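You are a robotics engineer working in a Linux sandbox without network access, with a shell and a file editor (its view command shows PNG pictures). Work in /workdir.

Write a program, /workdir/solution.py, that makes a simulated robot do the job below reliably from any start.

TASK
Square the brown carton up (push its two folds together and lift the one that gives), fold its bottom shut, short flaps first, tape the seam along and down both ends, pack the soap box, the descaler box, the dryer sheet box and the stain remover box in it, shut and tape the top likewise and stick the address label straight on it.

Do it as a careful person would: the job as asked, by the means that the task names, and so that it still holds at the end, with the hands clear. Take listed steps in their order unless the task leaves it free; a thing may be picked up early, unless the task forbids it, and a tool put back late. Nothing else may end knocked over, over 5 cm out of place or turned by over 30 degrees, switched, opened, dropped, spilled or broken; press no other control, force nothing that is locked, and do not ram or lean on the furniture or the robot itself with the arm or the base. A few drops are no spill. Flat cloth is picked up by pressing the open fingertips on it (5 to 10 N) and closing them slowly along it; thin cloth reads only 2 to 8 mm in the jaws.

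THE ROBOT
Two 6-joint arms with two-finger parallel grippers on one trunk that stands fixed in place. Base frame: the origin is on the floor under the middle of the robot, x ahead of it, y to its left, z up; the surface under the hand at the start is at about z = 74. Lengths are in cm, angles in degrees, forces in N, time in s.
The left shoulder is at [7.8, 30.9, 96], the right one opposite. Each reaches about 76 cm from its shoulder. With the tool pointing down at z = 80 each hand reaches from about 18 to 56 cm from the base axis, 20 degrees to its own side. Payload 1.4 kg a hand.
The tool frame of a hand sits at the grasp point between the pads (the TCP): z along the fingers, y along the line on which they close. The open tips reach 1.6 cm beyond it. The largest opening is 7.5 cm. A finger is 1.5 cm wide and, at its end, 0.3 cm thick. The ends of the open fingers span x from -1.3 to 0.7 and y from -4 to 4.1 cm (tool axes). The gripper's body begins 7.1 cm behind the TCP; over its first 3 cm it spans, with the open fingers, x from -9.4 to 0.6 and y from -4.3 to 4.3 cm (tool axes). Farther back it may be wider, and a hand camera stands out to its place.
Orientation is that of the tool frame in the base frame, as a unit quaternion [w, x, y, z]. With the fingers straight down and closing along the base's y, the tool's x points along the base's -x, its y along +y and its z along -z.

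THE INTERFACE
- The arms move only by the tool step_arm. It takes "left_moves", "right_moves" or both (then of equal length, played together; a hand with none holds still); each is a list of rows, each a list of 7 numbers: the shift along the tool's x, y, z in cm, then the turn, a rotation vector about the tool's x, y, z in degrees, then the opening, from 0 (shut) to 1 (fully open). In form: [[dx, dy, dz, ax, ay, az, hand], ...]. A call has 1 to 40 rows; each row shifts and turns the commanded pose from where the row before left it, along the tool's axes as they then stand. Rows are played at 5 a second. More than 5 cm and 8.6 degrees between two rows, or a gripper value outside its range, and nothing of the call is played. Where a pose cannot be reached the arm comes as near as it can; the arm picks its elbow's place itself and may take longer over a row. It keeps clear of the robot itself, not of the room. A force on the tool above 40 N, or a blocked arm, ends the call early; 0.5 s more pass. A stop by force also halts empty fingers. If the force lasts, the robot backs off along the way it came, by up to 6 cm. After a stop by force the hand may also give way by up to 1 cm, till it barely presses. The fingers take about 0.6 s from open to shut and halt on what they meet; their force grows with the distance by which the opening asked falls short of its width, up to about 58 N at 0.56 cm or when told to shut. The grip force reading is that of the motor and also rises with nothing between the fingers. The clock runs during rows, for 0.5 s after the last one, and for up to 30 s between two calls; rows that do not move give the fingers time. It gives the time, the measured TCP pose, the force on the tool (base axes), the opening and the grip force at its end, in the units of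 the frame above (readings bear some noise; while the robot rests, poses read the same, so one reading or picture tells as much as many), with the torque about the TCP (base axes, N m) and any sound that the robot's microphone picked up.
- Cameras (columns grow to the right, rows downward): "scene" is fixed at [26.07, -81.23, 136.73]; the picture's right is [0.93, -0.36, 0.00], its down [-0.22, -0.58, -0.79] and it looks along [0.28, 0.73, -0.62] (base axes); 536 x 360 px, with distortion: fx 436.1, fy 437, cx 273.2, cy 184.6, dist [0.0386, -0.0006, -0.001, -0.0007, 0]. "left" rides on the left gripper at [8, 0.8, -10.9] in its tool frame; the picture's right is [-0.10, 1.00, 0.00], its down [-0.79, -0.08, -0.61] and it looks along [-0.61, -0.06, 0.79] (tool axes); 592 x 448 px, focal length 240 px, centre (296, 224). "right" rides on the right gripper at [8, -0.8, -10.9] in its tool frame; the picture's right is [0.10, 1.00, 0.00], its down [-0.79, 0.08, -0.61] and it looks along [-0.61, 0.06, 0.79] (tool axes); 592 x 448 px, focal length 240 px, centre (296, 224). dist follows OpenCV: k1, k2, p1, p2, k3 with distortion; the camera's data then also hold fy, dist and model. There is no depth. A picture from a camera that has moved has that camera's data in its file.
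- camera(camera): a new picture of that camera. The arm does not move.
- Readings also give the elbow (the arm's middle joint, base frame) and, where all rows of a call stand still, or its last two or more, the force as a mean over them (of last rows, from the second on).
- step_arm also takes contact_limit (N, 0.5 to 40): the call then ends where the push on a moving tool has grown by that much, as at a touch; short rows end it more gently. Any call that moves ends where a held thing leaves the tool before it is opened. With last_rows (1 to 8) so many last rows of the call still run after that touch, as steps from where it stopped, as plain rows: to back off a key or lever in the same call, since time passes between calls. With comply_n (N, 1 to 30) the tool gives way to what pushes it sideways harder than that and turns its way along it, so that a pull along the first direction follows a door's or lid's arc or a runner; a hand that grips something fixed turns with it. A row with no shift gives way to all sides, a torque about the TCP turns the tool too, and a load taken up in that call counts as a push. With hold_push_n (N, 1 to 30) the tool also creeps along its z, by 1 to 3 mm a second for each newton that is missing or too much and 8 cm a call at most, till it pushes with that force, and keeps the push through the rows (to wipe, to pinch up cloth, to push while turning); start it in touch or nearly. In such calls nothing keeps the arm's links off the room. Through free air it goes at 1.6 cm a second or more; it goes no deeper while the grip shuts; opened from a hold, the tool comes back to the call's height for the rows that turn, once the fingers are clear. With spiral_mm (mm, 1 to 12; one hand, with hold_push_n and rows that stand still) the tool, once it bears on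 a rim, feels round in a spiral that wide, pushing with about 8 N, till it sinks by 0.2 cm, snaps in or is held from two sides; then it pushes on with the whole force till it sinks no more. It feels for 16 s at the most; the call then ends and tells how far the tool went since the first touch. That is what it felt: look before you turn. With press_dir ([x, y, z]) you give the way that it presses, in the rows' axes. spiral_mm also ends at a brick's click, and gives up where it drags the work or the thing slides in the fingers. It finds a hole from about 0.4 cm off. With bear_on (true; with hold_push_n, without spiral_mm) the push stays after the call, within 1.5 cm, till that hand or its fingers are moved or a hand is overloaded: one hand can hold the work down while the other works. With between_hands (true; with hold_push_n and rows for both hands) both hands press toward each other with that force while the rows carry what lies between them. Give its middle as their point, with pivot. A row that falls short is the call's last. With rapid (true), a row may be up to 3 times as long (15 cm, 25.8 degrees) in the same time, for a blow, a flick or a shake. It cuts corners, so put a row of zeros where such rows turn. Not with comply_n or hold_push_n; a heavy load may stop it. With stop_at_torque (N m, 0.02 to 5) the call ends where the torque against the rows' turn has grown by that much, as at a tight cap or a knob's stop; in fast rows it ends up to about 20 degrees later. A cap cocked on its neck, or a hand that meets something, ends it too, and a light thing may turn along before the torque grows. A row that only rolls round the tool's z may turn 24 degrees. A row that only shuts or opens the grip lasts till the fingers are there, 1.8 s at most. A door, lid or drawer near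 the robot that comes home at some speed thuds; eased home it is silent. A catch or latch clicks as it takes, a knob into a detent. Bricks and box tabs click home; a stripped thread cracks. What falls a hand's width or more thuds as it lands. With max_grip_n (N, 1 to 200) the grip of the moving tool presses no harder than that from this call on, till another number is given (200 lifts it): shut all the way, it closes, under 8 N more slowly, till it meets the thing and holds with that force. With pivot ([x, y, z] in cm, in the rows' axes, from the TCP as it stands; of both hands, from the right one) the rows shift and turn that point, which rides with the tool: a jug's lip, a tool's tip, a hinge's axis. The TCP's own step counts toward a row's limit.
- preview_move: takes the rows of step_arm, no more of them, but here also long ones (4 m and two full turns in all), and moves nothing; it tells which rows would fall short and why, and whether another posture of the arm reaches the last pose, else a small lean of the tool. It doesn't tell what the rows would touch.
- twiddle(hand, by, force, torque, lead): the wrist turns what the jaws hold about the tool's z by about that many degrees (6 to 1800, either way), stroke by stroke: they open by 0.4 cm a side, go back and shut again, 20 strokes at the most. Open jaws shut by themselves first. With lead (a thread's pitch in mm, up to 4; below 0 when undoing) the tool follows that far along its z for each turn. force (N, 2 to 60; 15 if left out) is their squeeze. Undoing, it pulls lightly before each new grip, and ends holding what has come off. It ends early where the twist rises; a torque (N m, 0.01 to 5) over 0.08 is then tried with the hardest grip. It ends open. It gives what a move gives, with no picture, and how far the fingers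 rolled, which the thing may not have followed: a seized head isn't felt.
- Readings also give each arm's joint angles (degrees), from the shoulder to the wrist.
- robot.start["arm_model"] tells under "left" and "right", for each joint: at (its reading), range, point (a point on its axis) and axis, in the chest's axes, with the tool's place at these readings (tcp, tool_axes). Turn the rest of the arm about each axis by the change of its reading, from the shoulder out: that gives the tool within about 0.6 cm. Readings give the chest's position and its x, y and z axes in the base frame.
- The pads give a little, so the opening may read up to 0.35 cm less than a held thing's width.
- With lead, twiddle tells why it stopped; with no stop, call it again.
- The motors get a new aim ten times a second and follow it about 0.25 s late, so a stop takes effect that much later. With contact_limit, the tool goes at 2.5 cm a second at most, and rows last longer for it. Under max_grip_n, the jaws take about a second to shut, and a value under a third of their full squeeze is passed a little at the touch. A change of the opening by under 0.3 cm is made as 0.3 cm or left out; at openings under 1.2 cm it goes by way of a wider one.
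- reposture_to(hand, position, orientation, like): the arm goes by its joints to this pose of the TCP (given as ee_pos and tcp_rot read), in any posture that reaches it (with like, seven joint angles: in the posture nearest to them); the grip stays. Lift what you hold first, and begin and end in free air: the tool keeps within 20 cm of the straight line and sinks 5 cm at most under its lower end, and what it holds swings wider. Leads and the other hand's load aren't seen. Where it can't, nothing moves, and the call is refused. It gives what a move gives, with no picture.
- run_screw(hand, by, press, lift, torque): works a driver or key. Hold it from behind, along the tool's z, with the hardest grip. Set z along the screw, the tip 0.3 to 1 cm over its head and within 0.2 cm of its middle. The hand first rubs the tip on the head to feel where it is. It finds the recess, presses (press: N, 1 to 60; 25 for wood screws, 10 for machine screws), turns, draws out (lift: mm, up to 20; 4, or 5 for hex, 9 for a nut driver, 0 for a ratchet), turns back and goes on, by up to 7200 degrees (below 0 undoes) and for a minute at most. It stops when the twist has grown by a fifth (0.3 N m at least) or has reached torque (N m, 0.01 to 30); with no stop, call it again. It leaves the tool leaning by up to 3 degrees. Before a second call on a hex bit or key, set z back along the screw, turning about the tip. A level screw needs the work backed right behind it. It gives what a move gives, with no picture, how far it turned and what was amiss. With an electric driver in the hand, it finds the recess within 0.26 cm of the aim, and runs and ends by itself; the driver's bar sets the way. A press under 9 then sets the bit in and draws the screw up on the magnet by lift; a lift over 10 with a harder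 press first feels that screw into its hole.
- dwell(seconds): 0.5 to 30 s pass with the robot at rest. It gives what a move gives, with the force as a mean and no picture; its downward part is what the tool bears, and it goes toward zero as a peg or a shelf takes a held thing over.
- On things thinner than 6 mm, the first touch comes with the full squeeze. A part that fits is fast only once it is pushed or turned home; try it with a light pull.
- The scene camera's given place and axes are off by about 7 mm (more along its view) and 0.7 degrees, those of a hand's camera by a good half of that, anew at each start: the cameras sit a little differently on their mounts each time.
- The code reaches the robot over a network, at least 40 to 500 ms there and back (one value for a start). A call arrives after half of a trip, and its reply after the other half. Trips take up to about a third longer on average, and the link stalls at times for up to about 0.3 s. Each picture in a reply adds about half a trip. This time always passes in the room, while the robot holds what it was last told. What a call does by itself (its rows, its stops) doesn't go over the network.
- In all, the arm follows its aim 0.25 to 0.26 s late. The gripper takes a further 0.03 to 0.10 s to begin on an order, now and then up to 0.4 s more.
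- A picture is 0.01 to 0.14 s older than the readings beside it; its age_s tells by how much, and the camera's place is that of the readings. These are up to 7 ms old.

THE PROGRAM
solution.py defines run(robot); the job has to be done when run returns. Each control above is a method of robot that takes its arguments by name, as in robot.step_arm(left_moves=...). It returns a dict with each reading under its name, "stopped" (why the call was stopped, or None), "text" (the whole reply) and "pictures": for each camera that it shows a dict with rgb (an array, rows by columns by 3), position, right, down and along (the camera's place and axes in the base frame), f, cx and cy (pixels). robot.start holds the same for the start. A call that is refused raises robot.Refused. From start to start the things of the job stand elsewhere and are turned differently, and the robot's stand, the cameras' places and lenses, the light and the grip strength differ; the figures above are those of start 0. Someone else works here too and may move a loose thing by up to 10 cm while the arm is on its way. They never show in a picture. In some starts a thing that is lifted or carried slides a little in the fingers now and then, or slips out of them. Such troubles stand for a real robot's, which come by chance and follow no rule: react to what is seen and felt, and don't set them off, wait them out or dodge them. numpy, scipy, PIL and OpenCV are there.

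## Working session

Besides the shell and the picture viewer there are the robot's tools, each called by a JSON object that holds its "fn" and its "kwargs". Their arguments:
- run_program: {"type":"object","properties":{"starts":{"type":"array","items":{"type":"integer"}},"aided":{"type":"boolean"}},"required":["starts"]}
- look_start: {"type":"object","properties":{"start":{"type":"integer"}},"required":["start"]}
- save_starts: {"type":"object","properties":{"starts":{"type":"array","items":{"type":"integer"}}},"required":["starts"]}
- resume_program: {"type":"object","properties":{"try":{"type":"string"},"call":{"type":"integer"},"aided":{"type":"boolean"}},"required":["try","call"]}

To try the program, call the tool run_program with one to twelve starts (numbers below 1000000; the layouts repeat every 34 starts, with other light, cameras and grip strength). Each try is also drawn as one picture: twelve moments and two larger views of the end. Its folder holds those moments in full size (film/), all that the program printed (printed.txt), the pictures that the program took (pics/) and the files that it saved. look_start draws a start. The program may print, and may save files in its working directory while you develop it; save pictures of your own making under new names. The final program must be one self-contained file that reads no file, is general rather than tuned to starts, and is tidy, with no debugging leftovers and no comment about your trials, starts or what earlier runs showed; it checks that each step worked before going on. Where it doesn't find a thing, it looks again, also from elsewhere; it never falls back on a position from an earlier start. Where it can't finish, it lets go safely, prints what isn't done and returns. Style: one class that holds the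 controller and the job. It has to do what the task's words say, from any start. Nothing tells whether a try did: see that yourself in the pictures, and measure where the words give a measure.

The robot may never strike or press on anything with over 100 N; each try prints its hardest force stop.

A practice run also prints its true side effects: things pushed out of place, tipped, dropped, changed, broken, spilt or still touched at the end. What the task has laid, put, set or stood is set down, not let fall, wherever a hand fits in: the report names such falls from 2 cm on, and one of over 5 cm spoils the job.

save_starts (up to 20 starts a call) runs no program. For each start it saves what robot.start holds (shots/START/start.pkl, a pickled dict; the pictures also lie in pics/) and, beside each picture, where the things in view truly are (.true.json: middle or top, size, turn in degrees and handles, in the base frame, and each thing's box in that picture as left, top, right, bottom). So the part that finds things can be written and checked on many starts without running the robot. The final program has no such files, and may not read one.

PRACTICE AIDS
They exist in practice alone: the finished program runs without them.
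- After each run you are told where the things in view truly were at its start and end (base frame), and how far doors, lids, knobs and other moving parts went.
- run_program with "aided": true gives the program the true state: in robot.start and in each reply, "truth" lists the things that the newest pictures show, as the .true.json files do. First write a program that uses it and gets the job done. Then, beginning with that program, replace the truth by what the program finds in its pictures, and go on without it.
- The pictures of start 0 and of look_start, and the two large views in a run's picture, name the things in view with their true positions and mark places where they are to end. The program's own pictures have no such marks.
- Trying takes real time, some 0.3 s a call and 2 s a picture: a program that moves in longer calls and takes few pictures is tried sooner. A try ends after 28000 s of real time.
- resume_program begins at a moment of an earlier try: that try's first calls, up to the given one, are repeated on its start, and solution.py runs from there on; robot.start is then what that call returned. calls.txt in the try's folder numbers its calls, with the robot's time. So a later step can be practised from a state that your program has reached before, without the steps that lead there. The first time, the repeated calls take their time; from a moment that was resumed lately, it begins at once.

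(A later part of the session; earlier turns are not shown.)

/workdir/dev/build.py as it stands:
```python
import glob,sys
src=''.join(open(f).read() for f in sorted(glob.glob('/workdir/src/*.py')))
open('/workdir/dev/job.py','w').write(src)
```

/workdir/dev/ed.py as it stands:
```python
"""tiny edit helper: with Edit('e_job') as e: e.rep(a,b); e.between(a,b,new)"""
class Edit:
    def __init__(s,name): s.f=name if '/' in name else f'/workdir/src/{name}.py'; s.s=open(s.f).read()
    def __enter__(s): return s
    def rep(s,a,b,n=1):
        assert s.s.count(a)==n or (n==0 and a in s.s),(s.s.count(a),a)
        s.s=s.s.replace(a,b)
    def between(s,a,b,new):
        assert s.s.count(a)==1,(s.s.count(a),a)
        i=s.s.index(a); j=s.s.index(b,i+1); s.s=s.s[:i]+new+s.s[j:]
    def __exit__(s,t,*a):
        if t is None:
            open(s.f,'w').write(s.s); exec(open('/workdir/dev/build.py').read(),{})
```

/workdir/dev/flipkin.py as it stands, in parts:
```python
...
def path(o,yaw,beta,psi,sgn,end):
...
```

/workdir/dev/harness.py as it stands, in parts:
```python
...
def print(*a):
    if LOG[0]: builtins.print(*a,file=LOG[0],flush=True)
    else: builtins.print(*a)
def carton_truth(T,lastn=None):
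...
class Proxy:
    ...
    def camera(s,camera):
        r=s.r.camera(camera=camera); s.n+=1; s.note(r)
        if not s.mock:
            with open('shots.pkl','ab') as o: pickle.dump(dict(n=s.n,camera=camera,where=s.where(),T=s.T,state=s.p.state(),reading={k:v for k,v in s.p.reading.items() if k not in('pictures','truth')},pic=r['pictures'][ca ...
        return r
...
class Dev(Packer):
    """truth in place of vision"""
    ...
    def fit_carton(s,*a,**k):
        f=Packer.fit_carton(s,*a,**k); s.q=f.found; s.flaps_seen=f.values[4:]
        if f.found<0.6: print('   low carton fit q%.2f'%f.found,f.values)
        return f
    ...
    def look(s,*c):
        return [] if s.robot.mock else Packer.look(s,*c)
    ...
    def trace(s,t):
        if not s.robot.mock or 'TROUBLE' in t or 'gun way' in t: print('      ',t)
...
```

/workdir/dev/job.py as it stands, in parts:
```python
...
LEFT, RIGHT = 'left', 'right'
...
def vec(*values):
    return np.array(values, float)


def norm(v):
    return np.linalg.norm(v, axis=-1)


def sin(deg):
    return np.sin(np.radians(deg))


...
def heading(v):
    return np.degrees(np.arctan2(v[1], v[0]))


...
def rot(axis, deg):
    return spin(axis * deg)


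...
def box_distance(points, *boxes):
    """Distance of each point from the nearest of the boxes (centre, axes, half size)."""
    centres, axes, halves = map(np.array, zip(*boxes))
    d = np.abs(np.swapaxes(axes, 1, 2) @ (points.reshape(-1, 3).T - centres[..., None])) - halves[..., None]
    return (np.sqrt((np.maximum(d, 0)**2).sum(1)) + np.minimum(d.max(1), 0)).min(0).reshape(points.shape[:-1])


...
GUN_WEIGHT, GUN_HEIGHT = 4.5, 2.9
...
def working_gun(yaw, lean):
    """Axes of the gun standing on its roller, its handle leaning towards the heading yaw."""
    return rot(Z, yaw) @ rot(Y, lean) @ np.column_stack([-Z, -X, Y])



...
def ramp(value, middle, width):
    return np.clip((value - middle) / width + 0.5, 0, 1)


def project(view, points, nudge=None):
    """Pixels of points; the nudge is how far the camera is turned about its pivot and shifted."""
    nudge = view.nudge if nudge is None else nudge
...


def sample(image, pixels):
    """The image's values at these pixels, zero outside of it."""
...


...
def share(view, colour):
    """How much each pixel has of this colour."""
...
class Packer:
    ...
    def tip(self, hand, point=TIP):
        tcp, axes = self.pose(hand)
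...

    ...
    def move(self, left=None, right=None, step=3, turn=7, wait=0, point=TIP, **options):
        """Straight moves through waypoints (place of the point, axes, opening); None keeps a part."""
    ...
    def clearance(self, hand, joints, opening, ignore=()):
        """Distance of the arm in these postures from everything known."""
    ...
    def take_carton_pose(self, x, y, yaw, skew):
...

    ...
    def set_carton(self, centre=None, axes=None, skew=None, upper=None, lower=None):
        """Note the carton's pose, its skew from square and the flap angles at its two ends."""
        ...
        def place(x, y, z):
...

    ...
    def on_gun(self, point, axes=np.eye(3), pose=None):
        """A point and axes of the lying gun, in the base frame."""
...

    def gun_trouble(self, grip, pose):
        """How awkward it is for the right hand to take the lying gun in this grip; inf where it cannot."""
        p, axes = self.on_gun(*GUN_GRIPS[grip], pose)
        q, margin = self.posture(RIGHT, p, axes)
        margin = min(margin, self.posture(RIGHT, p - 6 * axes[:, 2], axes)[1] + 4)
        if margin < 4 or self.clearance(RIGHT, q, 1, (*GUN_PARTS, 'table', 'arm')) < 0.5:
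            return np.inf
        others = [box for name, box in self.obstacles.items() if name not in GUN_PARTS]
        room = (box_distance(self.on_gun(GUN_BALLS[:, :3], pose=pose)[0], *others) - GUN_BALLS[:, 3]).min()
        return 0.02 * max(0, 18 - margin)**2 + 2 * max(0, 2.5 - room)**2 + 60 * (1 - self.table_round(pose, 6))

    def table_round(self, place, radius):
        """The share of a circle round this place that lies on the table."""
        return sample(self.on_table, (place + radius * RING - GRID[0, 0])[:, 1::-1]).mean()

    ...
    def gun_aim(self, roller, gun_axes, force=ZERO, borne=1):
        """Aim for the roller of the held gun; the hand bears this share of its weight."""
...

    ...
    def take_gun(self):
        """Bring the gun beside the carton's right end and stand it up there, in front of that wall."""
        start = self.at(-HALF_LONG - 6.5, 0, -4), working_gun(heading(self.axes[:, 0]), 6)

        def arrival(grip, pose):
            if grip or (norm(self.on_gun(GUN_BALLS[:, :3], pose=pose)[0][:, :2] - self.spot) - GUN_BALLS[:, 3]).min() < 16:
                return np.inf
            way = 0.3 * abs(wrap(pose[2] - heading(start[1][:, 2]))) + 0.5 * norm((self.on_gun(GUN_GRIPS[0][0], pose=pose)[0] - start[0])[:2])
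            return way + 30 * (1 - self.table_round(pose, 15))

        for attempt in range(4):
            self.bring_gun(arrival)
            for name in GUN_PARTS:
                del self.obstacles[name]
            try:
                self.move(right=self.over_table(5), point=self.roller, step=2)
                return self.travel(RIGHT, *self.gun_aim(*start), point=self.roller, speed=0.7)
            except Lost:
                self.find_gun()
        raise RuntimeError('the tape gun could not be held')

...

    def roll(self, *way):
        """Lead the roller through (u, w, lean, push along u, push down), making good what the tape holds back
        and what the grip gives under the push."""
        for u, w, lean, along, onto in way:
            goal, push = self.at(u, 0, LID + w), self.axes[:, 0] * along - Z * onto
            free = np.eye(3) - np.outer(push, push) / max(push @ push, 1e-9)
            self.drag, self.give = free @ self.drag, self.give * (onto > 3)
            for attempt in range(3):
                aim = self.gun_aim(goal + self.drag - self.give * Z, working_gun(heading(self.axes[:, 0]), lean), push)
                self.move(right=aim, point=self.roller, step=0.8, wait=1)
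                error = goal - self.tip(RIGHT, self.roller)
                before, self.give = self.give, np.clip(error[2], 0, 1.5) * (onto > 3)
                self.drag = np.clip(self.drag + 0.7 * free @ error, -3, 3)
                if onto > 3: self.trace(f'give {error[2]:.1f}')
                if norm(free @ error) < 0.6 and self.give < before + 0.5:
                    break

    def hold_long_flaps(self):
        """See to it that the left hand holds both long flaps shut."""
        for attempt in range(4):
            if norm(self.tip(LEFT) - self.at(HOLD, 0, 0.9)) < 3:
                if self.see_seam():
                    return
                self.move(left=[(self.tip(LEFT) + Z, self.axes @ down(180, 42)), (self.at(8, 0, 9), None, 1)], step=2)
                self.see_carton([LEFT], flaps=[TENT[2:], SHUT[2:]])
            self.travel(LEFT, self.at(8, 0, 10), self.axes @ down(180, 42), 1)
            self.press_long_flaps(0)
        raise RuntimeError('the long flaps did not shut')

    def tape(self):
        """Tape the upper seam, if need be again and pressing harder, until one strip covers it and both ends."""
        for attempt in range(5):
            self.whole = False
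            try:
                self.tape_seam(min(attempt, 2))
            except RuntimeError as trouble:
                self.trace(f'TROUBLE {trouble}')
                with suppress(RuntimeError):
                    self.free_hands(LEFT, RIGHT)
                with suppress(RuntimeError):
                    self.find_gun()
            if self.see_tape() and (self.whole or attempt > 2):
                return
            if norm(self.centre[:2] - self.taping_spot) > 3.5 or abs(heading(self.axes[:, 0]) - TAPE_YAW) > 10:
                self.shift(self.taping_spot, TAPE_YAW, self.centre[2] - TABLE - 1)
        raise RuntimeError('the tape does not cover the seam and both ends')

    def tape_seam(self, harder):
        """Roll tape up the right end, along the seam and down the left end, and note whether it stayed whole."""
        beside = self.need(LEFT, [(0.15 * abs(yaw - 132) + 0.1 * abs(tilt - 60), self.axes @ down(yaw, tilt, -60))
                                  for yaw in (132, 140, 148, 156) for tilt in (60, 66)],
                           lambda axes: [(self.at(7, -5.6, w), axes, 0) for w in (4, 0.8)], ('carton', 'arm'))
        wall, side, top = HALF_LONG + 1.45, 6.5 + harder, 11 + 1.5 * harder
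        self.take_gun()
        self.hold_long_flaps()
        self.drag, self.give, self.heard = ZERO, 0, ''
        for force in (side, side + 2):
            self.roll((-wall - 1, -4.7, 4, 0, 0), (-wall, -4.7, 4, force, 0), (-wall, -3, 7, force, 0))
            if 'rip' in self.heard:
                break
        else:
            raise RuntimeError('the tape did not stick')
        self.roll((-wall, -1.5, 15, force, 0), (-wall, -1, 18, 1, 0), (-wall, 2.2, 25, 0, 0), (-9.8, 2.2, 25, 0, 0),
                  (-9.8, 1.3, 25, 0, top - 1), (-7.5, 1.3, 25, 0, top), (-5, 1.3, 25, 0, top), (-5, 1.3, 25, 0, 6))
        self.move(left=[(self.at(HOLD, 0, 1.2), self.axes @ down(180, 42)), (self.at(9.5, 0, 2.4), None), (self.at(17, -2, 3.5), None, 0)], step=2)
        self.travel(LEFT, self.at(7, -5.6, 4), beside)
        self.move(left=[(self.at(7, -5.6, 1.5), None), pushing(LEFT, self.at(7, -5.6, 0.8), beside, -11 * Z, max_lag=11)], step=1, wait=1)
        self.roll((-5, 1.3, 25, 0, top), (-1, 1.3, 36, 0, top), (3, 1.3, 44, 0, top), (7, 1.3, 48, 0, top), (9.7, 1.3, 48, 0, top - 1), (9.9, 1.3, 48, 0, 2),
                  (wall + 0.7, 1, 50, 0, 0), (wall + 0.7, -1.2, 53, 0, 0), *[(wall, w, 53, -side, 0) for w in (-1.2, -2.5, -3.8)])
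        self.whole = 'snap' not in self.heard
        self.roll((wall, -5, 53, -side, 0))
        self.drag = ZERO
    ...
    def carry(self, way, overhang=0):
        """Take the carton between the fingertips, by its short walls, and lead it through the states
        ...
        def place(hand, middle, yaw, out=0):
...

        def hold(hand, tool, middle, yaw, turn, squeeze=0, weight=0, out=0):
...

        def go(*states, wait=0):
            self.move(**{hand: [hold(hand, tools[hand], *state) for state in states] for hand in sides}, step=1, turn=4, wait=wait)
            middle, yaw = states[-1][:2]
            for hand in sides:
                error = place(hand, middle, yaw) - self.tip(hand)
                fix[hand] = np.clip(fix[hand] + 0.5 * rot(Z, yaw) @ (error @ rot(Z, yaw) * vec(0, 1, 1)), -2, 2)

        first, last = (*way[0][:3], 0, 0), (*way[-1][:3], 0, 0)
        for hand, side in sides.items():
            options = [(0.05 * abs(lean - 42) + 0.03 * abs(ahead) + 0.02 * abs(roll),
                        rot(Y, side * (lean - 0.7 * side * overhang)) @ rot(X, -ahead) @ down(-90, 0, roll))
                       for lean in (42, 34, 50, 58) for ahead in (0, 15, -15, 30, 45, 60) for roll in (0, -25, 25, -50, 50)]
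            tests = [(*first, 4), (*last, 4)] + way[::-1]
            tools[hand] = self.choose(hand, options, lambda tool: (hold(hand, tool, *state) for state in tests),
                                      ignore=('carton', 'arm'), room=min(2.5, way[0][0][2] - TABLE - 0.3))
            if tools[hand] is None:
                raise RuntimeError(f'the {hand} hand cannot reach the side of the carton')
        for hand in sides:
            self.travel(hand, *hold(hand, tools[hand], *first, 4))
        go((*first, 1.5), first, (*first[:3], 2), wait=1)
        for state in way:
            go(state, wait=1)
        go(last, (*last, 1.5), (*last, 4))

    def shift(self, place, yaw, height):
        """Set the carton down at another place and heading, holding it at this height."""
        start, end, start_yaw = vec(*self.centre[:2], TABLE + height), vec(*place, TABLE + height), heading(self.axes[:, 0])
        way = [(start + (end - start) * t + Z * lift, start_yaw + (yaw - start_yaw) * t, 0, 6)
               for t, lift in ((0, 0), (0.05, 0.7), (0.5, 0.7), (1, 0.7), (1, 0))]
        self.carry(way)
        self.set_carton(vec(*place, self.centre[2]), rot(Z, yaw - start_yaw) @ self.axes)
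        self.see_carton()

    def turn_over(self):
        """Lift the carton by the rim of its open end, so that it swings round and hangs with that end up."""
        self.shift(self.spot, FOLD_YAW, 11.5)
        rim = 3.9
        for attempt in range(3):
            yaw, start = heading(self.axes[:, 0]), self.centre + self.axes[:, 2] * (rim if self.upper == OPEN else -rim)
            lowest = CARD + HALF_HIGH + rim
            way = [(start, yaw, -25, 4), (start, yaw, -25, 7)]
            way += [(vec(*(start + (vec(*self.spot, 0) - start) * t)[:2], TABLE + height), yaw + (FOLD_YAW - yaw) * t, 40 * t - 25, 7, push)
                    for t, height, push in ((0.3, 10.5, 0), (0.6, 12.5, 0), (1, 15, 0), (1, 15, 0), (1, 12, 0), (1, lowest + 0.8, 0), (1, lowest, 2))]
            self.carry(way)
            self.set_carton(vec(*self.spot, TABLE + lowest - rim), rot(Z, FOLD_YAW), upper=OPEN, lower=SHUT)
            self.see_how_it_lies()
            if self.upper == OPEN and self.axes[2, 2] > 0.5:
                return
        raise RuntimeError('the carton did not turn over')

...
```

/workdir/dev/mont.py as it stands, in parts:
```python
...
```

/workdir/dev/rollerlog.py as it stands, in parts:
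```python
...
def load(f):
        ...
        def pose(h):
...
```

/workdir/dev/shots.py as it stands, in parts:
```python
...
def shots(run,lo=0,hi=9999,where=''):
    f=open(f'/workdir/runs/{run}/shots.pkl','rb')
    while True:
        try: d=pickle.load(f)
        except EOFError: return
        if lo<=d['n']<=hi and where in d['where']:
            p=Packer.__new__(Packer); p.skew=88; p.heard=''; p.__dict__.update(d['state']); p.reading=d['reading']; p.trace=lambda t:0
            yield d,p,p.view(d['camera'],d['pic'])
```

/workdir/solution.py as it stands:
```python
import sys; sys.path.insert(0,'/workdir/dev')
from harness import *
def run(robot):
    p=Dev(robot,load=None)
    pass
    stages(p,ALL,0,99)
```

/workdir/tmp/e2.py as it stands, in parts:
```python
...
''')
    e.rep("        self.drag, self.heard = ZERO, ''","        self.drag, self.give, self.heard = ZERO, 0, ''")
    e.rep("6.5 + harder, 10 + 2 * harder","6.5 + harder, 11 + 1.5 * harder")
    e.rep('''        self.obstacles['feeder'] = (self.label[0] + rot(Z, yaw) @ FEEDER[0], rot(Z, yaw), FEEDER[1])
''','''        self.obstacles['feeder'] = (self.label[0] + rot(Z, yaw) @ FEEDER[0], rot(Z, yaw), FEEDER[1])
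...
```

```bash
cd /workdir && ls runs/082_start18/film; dev/out.sh 082_start17 258 272 | cut -c1-190;  dev/out.sh 082_start20 276 288 | cut -c1-190; python - <<'E'
import sys; sys.path.insert(0,'/workdir/dev')
from harness import *
from rollerlog import load
for n,aim,e,r in load('/workdir/runs/082_start18/log.pkl'):
    if 351<=n<=360:
        w,x,y,z=r['right_tcp_rot']; R=Rotation.from_quat([x,y,z,w]).as_matrix()
        print(n,vec(*r['right_force']),vec(*r['left_force']),'x',R[:,0]*10,'z',R[:,2]*10)
E
```

```text
00_0s.png
01_36s.png
02_88s.png
03_131s.png
04_196s.png
05_278s.png
06_379s.png
07_467s.png
08_510s.png
09_601s.png
10_728s.png
11_780s.png
   saw carton: moved [0.3 0.  0. ] err [-1.3 -0.6 -0.2] yaw -0.1 skew -0.4 flaps [90.  90.1] q0.86
#262 T/carry L[41.7 -5.4 86.5] e0.4 F1 g0.00 C[42.6 -20.4 86.6] y90 sk0 
#263 T/carry R[40.9 -36.2 86.6] e0.4 F1 g0.00 C[42.6 -20.4 86.6] y90 sk0 
#264 carry:1635/turn_over L[41.3 -10.1 83.2] e0.5 F3 g0.00 R[40.9 -31.9 82.6] e0.4 F1 g0.00 C[42.6 -20.6 86.6] y90 sk0 
#265 carry:1637/turn_over L[41.3 -10.2 83.2] e1.4 F3 g0.00 R[41. -31.8 82.6] e1.2 F4 g0.00 C[42.8 -20.7 86.7] y90 sk0 
#266 carry:1637/turn_over L[41.4 -10.4 83.2] e2.9 F6 g0.00 R[41.1 -31.8 82.6] e2.6 F3 g0.00 C[42.9 -20.8 86.7] y90 sk0 
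#267 carry:1637/turn_over L[40.9 -10.1 83.6] e3.7 F6 g0.00 R[41.1 -31.4 85.1] e2.0 F6 g0.00 C[42.8 -20. 88.2] y92 uz-6 w-94 sk0 
#268 carry:1637/turn_over L[41.4 -10. 86.7] e3.1 F4 g0.00 R[41. -31.6 86.6] e2.1 F3 g0.00 C[41.2 -20.6 81.8] y86 uz-2 w84 sk0 
#269 carry:1637/turn_over L[40.9 -10. 88.8] e2.7 F5 g0.00 R[41.2 -31.5 88.9] e2.0 F4 g0.00 C[41.1 -20.7 84.2] y88 uz-3 w84 sk0 
#270 carry:1637/turn_over L[41.1 -10. 88.9] e2.8 F4 g0.00 R[41.2 -31.5 88.9] e2.1 F5 g0.00 C[41.2 -20.7 84.2] y88 uz-3 w85 sk0 
#271 carry:1637/turn_over L[41.2 -10.1 86.3] e2.7 F5 g0.00 R[41.1 -31.5 86.3] e1.9 F4 g0.00 C[41.4 -20.7 81.7] y87 uz-2 w85 sk0 
#272 carry:1637/turn_over L[41.3 -10.1 84.4] e2.6 F6 g0.00 R[41. -31.6 84.1] e2.1 F6 g0.00 C[41.6 -20.7 79.6] y87 sk0 
   saw carton: moved [0.4 0.  0. ] err [-1.  -0.7 -0.2] yaw 0.2 skew -0.4 flaps [89.9 89.1] q0.84
#280 T/carry L[41.9 -5.7 86.4] e0.1 F1 g0.00 C[42.5 -20.3 86.6] y88 sk0 
#281 T/carry R[41. -36.3 86.3] e0.1 F2 g0.00 C[42.5 -20.3 86.6] y88 sk0 
#282 carry:1635/turn_over L[41.6 -9.9 82.9] e0.8 F1 g0.00 R[40.9 -32. 82.4] e0.6 F3 g0.00 C[42.5 -20.3 86.6] y88 sk0 
#283 carry:1637/turn_over L[41.6 -9.9 82.9] e1.9 F4 g0.00 R[40.9 -31.9 82.4] e1.5 F3 g0.00 C[42.5 -20.3 86.6] y88 sk0 
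#284 carry:1637/turn_over L[41.6 -10.1 82.9] e3.5 F7 g0.00 R[40.9 -31.9 82.5] e2.7 F6 g0.00 C[42.7 -20.4 86.7] y89 sk0 
#285 carry:1637/turn_over L[40.6 -9.9 83. ] e4.5 F7 g0.00 R[41.3 -31.5 85.1] e2.3 F5 g0.00 C[42.3 -19.6 88. ] y93 uz-7 w-92 sk0 
#286 carry:1637/turn_over L[41.5 -10. 87. ] e3.3 F5 g0.00 R[41.2 -31.9 86.6] e2.6 F5 g0.00 C[44.9 -20.4 83.3] y91 w153 sk0 
#287 carry:1637/turn_over L[41. -11.5 90.5] e1.0 F4 g0.00 R[40.8 -30.1 89.9] e0.5 F1 g0.00 C[32.8 -21.1 79.2] y87 sk0 
#288 carry:1637/turn_over L[41.4 -12.1 90.5] e0.5 F2 g0.00 R[40.7 -29.9 89.7] e0.2 F1 g0.00 C[33. -21.4 79.2] y86 sk0 
351 [-0.7 -5.5 -0.3] [-1.   6.6  1.8] x [-6.7  3.6 -6.5] z [ 7.   6.1 -3.8]
352 [ 0.5 -5.8 -0.5] [-0.9  6.6 -1.1] x [-7.9  3.6 -4.9] z [ 6.   6.2 -5.1]
353 [ 0.  -4.6  0.3] [-1.   5.6 -0.5] x [-8.7  3.5 -3.3] z [ 4.8  6.1 -6.2]
354 [-1.2 -3.8 -0.2] [-2.3  4.2 -0.5] x [-9.4  3.5 -0.6] z [ 2.8  6.3 -7.2]
355 [-2.3 -5.5  1.3] [-0.7  4.7 -1.1] x [-9.4  3.4 -0.6] z [ 2.8  6.3 -7.2]
356 [-2.4 -8.2 10.7] [0.  6.2 0.6] x [-9.3  3.6 -0.8] z [ 3.1  6.5 -6.9]
357 [ -3.6 -11.   18. ] [-0.2  6.1  0.3] x [-9.1  3.9 -1.2] z [ 3.8  7.1 -5.9]
358 [ -3.2 -12.3  20. ] [-3.3  7.5  2.4] x [-9.1  4.  -1.3] z [ 4.   7.3 -5.5]
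359 [-1.4  1.5  3.2] [ 0.  -1.8 -2.7] x [-9.3  3.6 -1. ] z [ 3.2  6.2 -7.2]
360 [-1.2  0.2  5. ] [ 0.9  0.7 -1.7] x [-9.3  3.6 -1. ] z [ 3.2  6.2 -7.2]
```

```bash
cd /workdir
cat > tmp/e1.py <<'E'
import sys; sys.path.insert(0,'/workdir/dev')
from ed import Edit
with Edit('e_job') as e:
    e.between("        if margin < 4 or self.clearance(RIGHT, q, 1, (*GUN_PARTS, 'table', 'arm')) < 0.5:","    def table_round", '''        gap = self.clearance(RIGHT, q, 1, (*GUN_PARTS, 'table', 'arm')) if margin > 4 else 0
        balls, others = self.on_gun(GUN_BALLS[:, :3], pose=pose)[0], [box for name, box in self.obstacles.items() if name not in GUN_PARTS]
        room, past_carton = ((box_distance(balls, *boxes) - GUN_BALLS[:, 3]).min() for boxes in (others, [self.obstacles['carton']]))
        if gap < 0.5 or (past_carton < 2 and pose is not self.gun):
            return np.inf
        nearness = 2 * max(0, 2.5 - room)**2 + 2 * max(0, 4.5 - past_carton)**2 + 2 * max(0, 3 - gap)**2
        return 0.02 * max(0, 18 - margin)**2 + nearness + 60 * (1 - self.table_round(pose, 6))

''')
    e.rep('''        """Bring the gun beside the carton's right end and stand it up there, in front of that wall."""
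        start = self.at(-HALF_LONG - 6.5, 0, -4), working_gun(heading(self.axes[:, 0]), 6)
''','''        """Bring the gun beside the carton's right end and stand it up there, its roller in the left camera's sight."""
        start = self.at(-HALF_LONG - 6, 0, 3), working_gun(heading(self.axes[:, 0]), 25)
''')
    e.between("        rim = 3.9\n","            self.carry(way)\n            self.set_carton(vec(*self.spot, TABLE + lowest",'''        rim = 3.9
        for attempt in range(3):
            yaw, start = heading(self.axes[:, 0]), self.centre + self.axes[:, 2] * (rim if self.upper == OPEN else -rim)
            lowest = CARD + HALF_HIGH + rim
            way = [(start, yaw, -25, 4), (start, yaw, -25, 7), (vec(*start[:2], TABLE + 15.5), yaw, -25, 7)]
            way += [(vec(*self.spot, TABLE + height), FOLD_YAW, 20, 7, push)
                    for height, push in ((15, 0), (15, 0), (12, 0), (lowest + 0.8, 0), (lowest, 2))]
''')
    e.between("        def go(*states, wait=0):","        first, last = (*way[0][:3], 0, 0)",'''        def go(*states, step=1):
            """False if a tip is held up or has slipped off its wall."""
            self.move(**{hand: [hold(hand, tools[hand], *state) for state in states] for hand in sides}, step=step, turn=4, wait=1)
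            middle, yaw = states[-1][:2]
            errors = {hand: (place(hand, middle, yaw) - self.tip(hand)) @ rot(Z, yaw) for hand in sides}
            for hand, error in errors.items():
                fix[hand] = np.clip(fix[hand] + 0.5 * rot(Z, yaw) @ (error * vec(0, 1, 1)), -2, 2)
            self.trace(f'carry {errors[LEFT]} {errors[RIGHT]}')
            return errors[LEFT][0] - errors[RIGHT][0] < 3.2 and min(error[2] for error in errors.values()) > -2.5

''')
    e.between("        go((*first, 1.5), first, (*first[:3], 2), wait=1)","    def shift(",'''        go((*first, 1.5), first, (*first[:3], 2))
        for before, state in zip([first] + way, way):
            if not go(state, step=max(1, (state[0] - before[0])[2] / 3)):
                last = ((self.tip(LEFT) + self.tip(RIGHT)) / 2, *state[1:3], 0, 0)
                break
        go(last, (*last, 1.5), (*last, 4))

''')
    e.between("    def roll(self, *way):","    def hold_long_flaps(self):",'''    def roll(self, *way):
        """Lead the roller through (u, w, lean, push along u, push down), making good what the tape holds back."""
        for u, w, lean, along, onto in way:
            goal, push, ahead = self.at(u, 0, LID + w), self.axes[:, 0] * along - Z * onto, self.axes[:, 0]
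            free = np.eye(3) - np.outer(push, push) / max(push @ push, 1e-9)
            self.drag = free @ self.drag
            for attempt in range(3):
                aim = self.gun_aim(goal + self.drag, working_gun(heading(ahead), lean), push)
                self.move(right=aim, point=self.roller, step=0.8, wait=1)
                error = goal - self.tip(RIGHT, self.roller)
                self.trace(f'roller error {error @ self.axes}')
                if onto and error[2] > 2 and u < 9:
                    raise RuntimeError('the roller slipped off the carton')
                error = free @ error - ahead * min(0, ahead @ error) * bool(onto)
                self.drag = np.clip(self.drag + 0.7 * error, -3, 3)
                if norm(error @ self.axes * vec(1, 1.4, 1)) < 0.7:
                    break

''')
    e.rep('''            if norm(self.centre[:2] - self.taping_spot) > 3.5 or abs(heading(self.axes[:, 0]) - TAPE_YAW) > 10:
                self.shift(self.taping_spot, TAPE_YAW, self.centre[2] - TABLE - 1)
''','''            if norm(self.centre[:2] - self.taping_spot) > 3.5 or abs(heading(self.axes[:, 0]) - TAPE_YAW) > 10:
                with suppress(RuntimeError):
                    self.shift(self.taping_spot, TAPE_YAW, self.centre[2] - TABLE - 1)
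''')
    e.rep("wall, side, top = HALF_LONG + 1.45, 6.5 + harder, 11 + 1.5 * harder","wall, side, top = HALF_LONG + 1.45, 6.5 + harder, 10 + harder / 2")
    e.rep('''        self.drag, self.give, self.heard = ZERO, 0, ''
''','''        self.drag, self.heard = ZERO, ''
        self.roll((-wall - 4, -3, 8, 0, 0))
''')
    e.rep('''            raise RuntimeError('the tape did not stick')
''','''            raise RuntimeError('the tape did not stick')
        self.trace(f'wall {(self.tip(RIGHT, self.roller) - self.at(-wall, 0, 0)) @ self.axes[:, 0]:.1f}')
''')
    e.rep("(-9.8, 2.2, 25, 0, 0),\n                  (-9.8, 1.3, 25, 0, top - 1)","(-9.6, 2.2, 25, 0, 0),\n                  (-9.6, 1.3, 25, 0, top - 1)")
E
python tmp/e1.py && dev/stub.sh 082_start18 tape 10
```

```text
CKPT tape call 143
```

{"fn": "resume_program", "kwargs": {"try": "082_start18", "call": 143, "aided": true}}

```text
start 18: the program ran to its end; ended at 445 s after 69 calls; force stops 0; side effects: none; picture: runs/083_start18/film.png
truly, at the start (base frame, cm): brown carton middle [42.3, -4.7, 74.2], turned -80.0 degrees; soap box middle [47.8, 17.3, 75.6], turned 61.0 degrees; brown carton inside top [37.9, -5.5, 81.8], turned -80.0 degrees; descaler box middle [39.7, 28.0, 76.1], turned -88.0 degrees; dryer sheet box middle [64.6, 5.1, 75.8], turned -11.0 degrees; stain remover box middle [66.8, -7.3, 75.8], turned -59.0 degrees; address label middle [61.8, 23.3, 81.5], turned -114.0 degrees; pump housing middle [42.5, 51.0, 77.2], turned -90.0 degrees; pump gasket middle [49.9, 71.0, 81.3], turned -90.0 degrees; red tape gun middle [57.1, -47.3, 76.9], turned 15.0 degrees; scrap tray middle [54.4, 52.0, 75.2], turned -90.0 degrees; brown carton right bottom flap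 middle [37.1, -23.9, 74.4], turned to -0.0 degrees (shut 90.0, open 0.0); brown carton back bottom flap middle [36.2, -21.0, 75.1], turned to 0.0 degrees (shut 90.0, open 0.0); brown carton right wall middle [45.5, -22.4, 74.4], turned to 2.0 degrees (shut 90.0, open 0.0); brown carton back wall middle [45.0, -19.4, 75.1], turned to 178.0 degrees (shut 90.0, open 0.0); brown carton back top flap middle [53.7, -17.8, 75.1], turned to 0.0 degrees (shut 90.0, open 0.0)
truly, at the end (base frame, cm): brown carton middle [38.5, -25.2, 86.6], turned -44.0 degrees; soap box middle [47.8, 17.3, 75.6], turned 61.0 degrees; brown carton inside top [43.9, -19.7, 91.1], turned -44.0 degrees; descaler box middle [39.7, 28.0, 76.1], turned -88.0 degrees; dryer sheet box middle [64.6, 5.1, 75.8], turned -11.0 degrees; stain remover box middle [66.8, -7.3, 75.8], turned -59.0 degrees; address label middle [61.8, 23.3, 81.5], turned -114.0 degrees; brown carton front bottom flap middle [41.2, -22.5, 91.7], turned to 90.2 degrees (shut 90.0, open 0.0); brown carton left bottom flap middle [38.9, -14.8, 91.3], turned to 90.0 degrees (shut 90.0, open 0.0); brown carton left wall middle [36.1, -12.2, 86.6], turned to 90.6 degrees (shut 90.0, open 0.0); brown carton back bottom flap middle [46.4, -16.8, 91.7], turned to 90.3 degrees (shut 90.0, open 0.0); brown carton right bottom flap middle [48.7, -24.4, 91.3], turned to 90.0 degrees (shut 90.0, open 0.0); brown carton back wall middle [49.1, -14.0, 86.6], turned to 89.4 degrees (shut 90.0, open 0.0); brown carton right wall middle [51.5, -27.0, 86.6], turned to 90.6 degrees (shut 90.0, open 0.0); brown carton front top flap middle [38.6, -25.2, 77.8], turned to 1.0 degrees (shut 90.0, open 0.0); brown carton left top flap middle [36.2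, -12.2, 78.2], turned to 1.0 degrees (shut 90.0, open 0.0)
truly, parts that move: brown carton right bottom flap turns from 90 (shut) to 0 (open) degrees: -0 at the start, -0 to 118.8 on the way, 90 at the end; brown carton back bottom flap turns from 90 (shut) to 0 (open) degrees: 0 at the start, -3.5 to 90.3 on the way, 90.3 at the end; brown carton right wall turns from 90 (shut) to 0 (open) degrees: 2 at the start, 2 to 135 on the way, 90.6 at the end; brown carton back wall turns from 90 (shut) to 0 (open) degrees: 178 at the start, 45 to 178 on the way, 89.4 at the end; brown carton back top flap turns from 90 (shut) to 0 (open) degrees: 0 at the start, -3.6 to 2.1 on the way, -3.6 at the end; brown carton left bottom flap turns from 90 (shut) to 0 (open) degrees: 0 at the start, 0 to 131 on the way, 90 at the end; brown carton front bottom flap turns from 90 (shut) to 0 (open) degrees: 0 at the start, -0.4 to 90.3 on the way, 90.2 at the end; brown carton left wall turns from 90 (shut) to 0 (open) degrees: 2 at the start, 2 to 135 on the way, 90.6 at the end
```

```bash
cd /workdir && dev/out.sh 083_start18 143 215 | cut -c1-130 | grep -v "roll:"; tail -5 runs/083_start18/printed.txt; python dev/pic.py 2 1.3 083_start18:162-168
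```

```text
#144 T/grasp_gun R[49.4 -50.7 84.9] e0.3 F5 g7.50 C[43.1 -20.7 86.6] y130 sk-1 bB88 bt-4 
   saw gun moved [ 0.1 -0.7  0.1] err [ 0.8 -0.2  0.4] q0.83
#147 reach:518 R[50.4 -51.4 80.1] e0.4 F1 g7.50 C[43.1 -20.8 86.6] y130 sk-1 bB88 ft5 
#148 reach:518 R[50.9 -51.4 75.1] e0.2 F1 g7.50 C[43.1 -20.8 86.6] y130 sk-1 bB88 ft5 
#149 grasp_gun:1456 R[50.9 -51.4 75.1] e0.2 F1 g2.18 C[43.1 -20.8 86.6] y130 sk-1 bB88 ft5 
#150 bring_gun:1488 R[54.8 -40.3 75. ] e1.4 F4 g2.18 C[43.1 -20.8 86.6] y130 sk-1 bB88 
#151 lay_gun_down:1472 R[54.6 -40. 75. ] e0.1 F2 g2.18 C[43.1 -20.8 86.6] y130 sk-1 bB88 
#152 release_gun:1468 R[54.6 -40.1 75. ] e0.2 F1 g7.50 C[43.1 -20.8 86.6] y130 sk-1 bB88 
#153 release_gun:1469 R[54.8 -39. 81.4] e0.5 F1 g7.50 C[43.1 -20.8 86.6] y131 sk-1 bB88 
       gun way 0:[ 54.3 -52.  255.3]
#154 T/grasp_gun R[54.3 -41.9 80.5] e0.0 F4 g7.50 C[43.1 -20.8 86.6] y131 sk-1 bB88 
   saw gun moved [0.  0.3 0.2] err [ 1.2 -0.2  1.6] q0.84
#157 reach:518 R[54.2 -41.9 79.7] e0.1 F1 g7.50 C[43.1 -20.9 86.6] y131 sk-1 bB88 
#158 reach:518 R[54. -43.4 75.1] e0.4 F1 g7.50 C[43. -20.8 86.6] y131 sk-1 bB88 
#159 grasp_gun:1456 R[53.8 -43.4 75. ] e0.3 F5 g2.19 C[43. -20.8 86.6] y131 sk-1 bB88 
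#160 bring_gun:1488 R[53.5 -43.7 76.8] e3.2 F6 g2.18 C[43. -20.8 86.6] y130 sk-1 bB88 
#161 take_gun:1512 R[53.6 -43.7 79.4] e3.1 F5 g2.18 C[43.1 -20.9 86.6] y130 sk-1 bB88 
#162 T/take_gun R[53.2 -29.1 112.5] e3.7 F4 g2.18 C[43. -20.9 86.6] y130 sk-1 bB88 ft6 
   saw carton: moved [-0.4 -0.2  0. ] err [ 0.7 -0.3 -0.2] yaw 0.2 skew 0.4 flaps [90.3 92. ] q0.90
       roller error [-0.2  0.1 -0.1]
       roller error [0.1 0.  0.3]
       roller error [-0.1  0.1 -0.4]
       roller error [-0.1  0.1  0.1]
       wall 0.1
       roller error [-0.2  0.   0.1]
       roller error [ 0.2 -0.1 -0.4]
       roller error [ 0.1 -0.1  0.1]
       roller error [ 0.1  0.  -0.1]
       roller error [-0.5 -0.5 -0.4]
       roller error [ 1.  -0.2 -0.3]
       roller error [ 0.3  0.1 -0.3]
       roller error [-0.1  0.  -0.3]
       roller error [-0.1  0.1 -0.5]
#178 tape_seam:1590 L[34.2 -7.1 94.6] e0.2 F3 g0.00 C[43.2 -20.7 86.6] y130 sk-1 
#179 T/tape_seam L[43.7 -12. 95.1] e0.4 F3 g0.00 C[43.2 -20.6 86.6] y130 sk-1 
#180 tape_seam:1592 L[43.6 -12. 92.6] e7.9 F12 g0.00 C[43.2 -20.6 86.6] y130 sk-1 
       roller error [-0.3  0.1 -0.3]
       roller error [-0.3  0.1 -0.4]
       roller error [-0.4 -0.2 -0.5]
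       roller error [ 0.1 -0.4 -0.4]
       roller error [ 0.4 -0.4 -0.4]
       roller error [-0.7  0.7 -0.5]
       roller error [-1.6  0.6  0.1]
       roller error [-1.9  0.3  0.4]
       roller error [-1.5 -0.3  0.2]
       roller error [-0.5 -0.  -0.2]
       roller error [-0.1  0.1 -0.2]
       roller error [ 1.3 -0.8 -0.6]
       roller error [ 1.3 -0.4 -0.3]
       roller error [ 1.2 -0.1 -0.1]
       roller error [ 1.2  0.1 -0. ]
       roller error [ 1.1  0.1 -0. ]
       roller error [ 0.8 -0.4 -0.1]
       roller error [-0.   0.4 -0. ]
       roller error [-0.   0.2  0.1]
       roller error [-0.1  0.1  0.1]
       roller error [-0.   0.2 -0. ]
#202 tape_seam:1599 L[43.4 -12.1 93.5] e0.2 F1 g0.00 C[44.6 -20.6 86.6] y137 sk-1 
#203 tape_seam:1600 L[43.7 -5.7 96.7] e0.5 F6 g0.00 C[44.6 -20.6 86.6] y137 sk-1 
       tape [whole True
#204 T/put_gun_down R[54. -43.7 80.4] e2.2 F5 g2.18 C[44.7 -20.7 86.6] y137 sk-1 
#205 lay_gun_down:1472 R[53.7 -43.6 75. ] e0.3 F4 g2.18 C[44.6 -20.6 86.6] y137 sk-1 
#206 release_gun:1468 R[53.7 -43.5 75.1] e0.4 F1 g7.50 C[44.3 -20.4 86.6] y135 sk-1 
#207 release_gun:1469 R[54.4 -41.2 81.5] e0.3 F4 g7.50 C[43.8 -19.6 86.6] y136 sk-1 
   saw carton: moved [1.  1.2 0. ] err [ 0.9 -0.4 -0.2] yaw -0.5 skew -0.2 flaps [87.2 84. ] q0.91
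       tape [1. 1.] bare [0. 0.]
```

View /workdir/tmp/m.png

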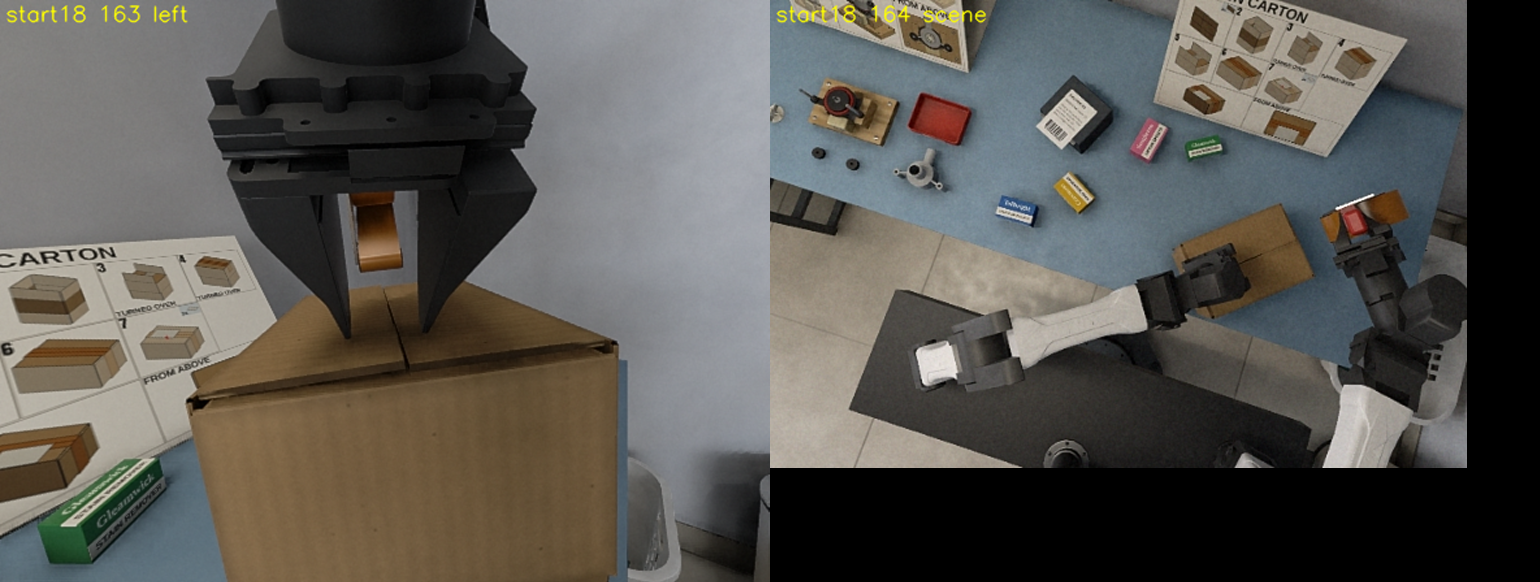

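```bash
cd /workdir && cat > tmp/e2.py <<'E'
import sys; sys.path.insert(0,'/workdir/dev')
from ed import Edit
with Edit('d_vision') as e:
    e.rep('''    def see_inside(self, name):''','''    def see_roller(self):
        """How far the roller is to the near side of where it is believed to be, by the tape on it; 0 if none shows."""
        fit = self.fit_carton(self.look(LEFT, 'scene'), 3)
        if fit.found < 0.55:
            return 0
        self.take_carton_pose(*fit.values[:4])
        view, across, offsets = fit.views[0], np.arange(-7, 7, 0.1), np.arange(-3, 3, 0.1)
        tape = share(view, 'carton')
        telling = np.float32(tape - (1 - tape) * ramp(view.light - view.level, -0.7, 0.3))
        points = self.tip(RIGHT, self.roller) + np.linspace(0, 3, 9)[:, None, None] * Z + across[:, None] * self.axes[:, 1]
        profile, away = np.percentile(sample(telling, project(view, points)), 70, axis=0), np.abs(across - offsets[:, None]) - TAPE_WIDTH / 2
        on, beside = ((part * profile).sum(1) / part.sum(1) for part in (away < 0, (away > 0) & (away < 0.8)))
        best = (2 * on - beside - 0.02 * np.abs(offsets)).argmax()
        self.trace(f'roller seen {offsets[best]:.1f} on {on[best]:.2f} beside {beside[best]:.2f}')
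        return offsets[best] * (on[best] > 0.5)

    def see_inside(self, name):''')
with Edit('b_things') as e:
    e.rep("GUN_WEIGHT, GUN_HEIGHT = 4.5, 2.9","GUN_WEIGHT, GUN_HEIGHT, TAPE_WIDTH = 4.5, 2.9, 4.8")
with Edit('e_job') as e:
    e.rep("error = free @ error - ahead * min(0, ahead @ error) * bool(onto)","error = free @ error - ahead * min(0, ahead @ error) * (onto and u < 0)  # never back towards the edge")
    e.rep('''        self.roll((-wall - 4, -3, 8, 0, 0))
''','''        for look in range(3):
            self.roll((-wall - 3, 3, 25, 0, 0))
            offset = self.see_roller()
            self.roller = self.roller + offset * self.axes[:, 1] @ self.pose(RIGHT)[1]
            if abs(offset) < 0.8:
                break
        self.roll((-wall - 4, -3, 8, 0, 0))
''')
E
python tmp/e2.py; cat >> dev/harness.py <<'E'
def _see_roller(s):
    if s.robot.mock: return 0
    d=Packer.see_roller(s); T=s.robot.T; MID=vec(9.4,1.7)
    try:
        c,R,*_=carton_truth(T); G=rot(Z,heading(R[:,0]) if sin(heading(R[:,0]))>0 else heading(-R[:,0])); t=T['red tape gun']
        h,m=(G.T@(vec(*x)-c) for x in (t['handles'][0],t['centre']))
        print('   roller true v %.1f seen v %.1f'%(m[1]+(m-h)[1]*1.4,(s.tip(RIGHT,s.roller)-s.centre)@s.axes[:,1]+d))
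    except Exception as e: print('   no truth',e)
    return d
Dev.see_roller=_see_roller
E
sed -n 200,240p dev/harness.py
cat > dev/replay.py <<'E'
"""replay(RUN, n): a Dev whose cameras give the pictures of that run from call n on"""
import sys; sys.path.insert(0,'/workdir/dev')
from harness import *
from rollerlog import load
def replay(run,n):
    shots=[s for s in load(f'/workdir/runs/{run}/shots.pkl') if s['n']>=n]
    p=Dev.__new__(Dev); p.__dict__.update(shots[0]['state']); p.reading=shots[0]['reading']
    class R:
        mock=False; T=shots[0]['T']; n=shots[0]['n']
        def camera(s,camera):
            d=shots.pop(0); assert d['camera']==camera,(d['camera'],d['n']); s.T=d['T']; s.n=d['n']; return {'pictures':{camera:d['pic']}}
    p.robot=R(); return p
E
python - <<'E'
import sys; sys.path.insert(0,'/workdir/dev')
from replay import *
p=replay('083_start18',163); print(p.see_roller())
E
```

```text
        return [] if s.robot.mock else Packer.look(s,*c)
    def feel_table(s,h):
        if not s.robot.mock: Packer.feel_table(s,h)
    def survey(s):
        T=s.robot.T
        if not s.robot.mock:
            Packer.survey(s); print('  ',survey_report(s,s.robot.T)); print('   spot',vec(*s.spot),'gun',s.gun,'flat',s.centre,'%.0f'%heading(s.axes[:,0]),'offsets',s.errors.mean[:12]); return
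        s.look_round(); c,yaw=flat_truth(T); s.set_carton(c,rot(Z,yaw)@rot(X,-90),FLAT_SKEW,OPEN,OPEN)
        w=pickle.load(open('/workdir/dev/world.pkl','rb'))[s.robot.r.layout]; s.table_edge=5*round(w['edge']/5); g=w['gun']
        if s.robot.r.layout in (23,33): s.table_edge=20
        hy=T['pump housing']['centre'][1] if 'pump housing' in T else {2:56,3:56,16:56,23:36,24:56,25:41,29:46,30:41}[s.robot.r.layout]
        if g[1]>0 or g[2]>35: g=vec(s.table_edge+16,hy-101,10)
        s.set_gun(*(vec(g[0],g[1],0)+rot(Z,g[2])@ROLL)[:2],g[2])
        s.obstacles['back']=(vec(s.table_edge+64,0,TABLE),np.eye(3),vec(20,100,27)); s.obstacles['left']=(vec(s.table_edge+30,min(50,hy-6)+20,TABLE),np.eye(3),vec(30,20,7))
        s.on_table=np.float32((GRID[...,0]>s.table_edge)&(GRID[...,1]>s.gun[1]-16)); s.gun_home=s.gun; s.choose_spot(); print('   edge',s.table_edge,'spot',vec(*s.spot),'gun',s.gun,'flat',s.centre,'%.0f'%heading(s.axes[:,0]))
        for n in BOXES: s.set_box(n,T[n]['centre'],T[n]['yaw'])
        s.set_label(*thing_truth(T,'label'))
    def gap(s,h):
        if not s.robot.mock: return Packer.gap(s,h)
        f=inspect.stack(0)[1].function
        return 2.2 if 'gun' in f else BOXES[inspect.stack(0)[1].frame.f_locals['name']][1] if 'box' in f else 0.3
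    def choose(s,hand,options,poses,*a,**k):
        o=Packer.choose(s,hand,options,poses,*a,**k)
        if inspect.stack(0)[2].function not in('grasp_cost','<listcomp>','pack') and (s.verbose or s.chosen_cost>4): print('   chose',inspect.stack(0)[1].function,inspect.stack(0)[2].function,hand,'cost %.1f'%s.chosen_cost,'base',[round(c,2) for c,x in options if x is o])
        return o
    verbose=False
    def far_flap_angle(s): return Packer.far_flap_angle(s)
    def trace(s,t):
        if not s.robot.mock or 'TROUBLE' in t or 'gun way' in t: print('      ',t)
    def move_box(s,hand,name,places):
        a=s.obstacles[name][0]; r=Packer.move_box(s,hand,name,places); (s.robot.mock and s.chosen_cost<2) or print('   moved',name[:4],hand[0],a[:2],'->',s.obstacles[name][0][:2],len(places),'c%.1f'%s.chosen_cost); return r
def stages(p,names,a=0,b=99):
    for i,n in list(enumerate(names))[a:b]:
        p.save(n+'2'*(n in names[:i]))
        if not p.robot.mock: print('==',n)
        try: getattr(p,n)()
        except RuntimeError as e:
            print('FAILED',n,e); p.robot.mock or builtins.print('FAILED',n,e); return False
    p.save('end'); return True
ALL=['survey','clear_space','square_up','bring_to_work_spot','stand_up','fold_flaps','turn_for_taping','fold_near_flap','shut_far_flap','tape','turn_over','pack','fold_flaps','turn_for_taping','fold_near_flap','shut_far_flap','tape','take_label','stick_label','return_gun']
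def _see_roller(s):
       roller seen 0.7 on 0.99 beside -0.84
   roller true v 0.5 seen v 0.6
0.7000000000000033
```

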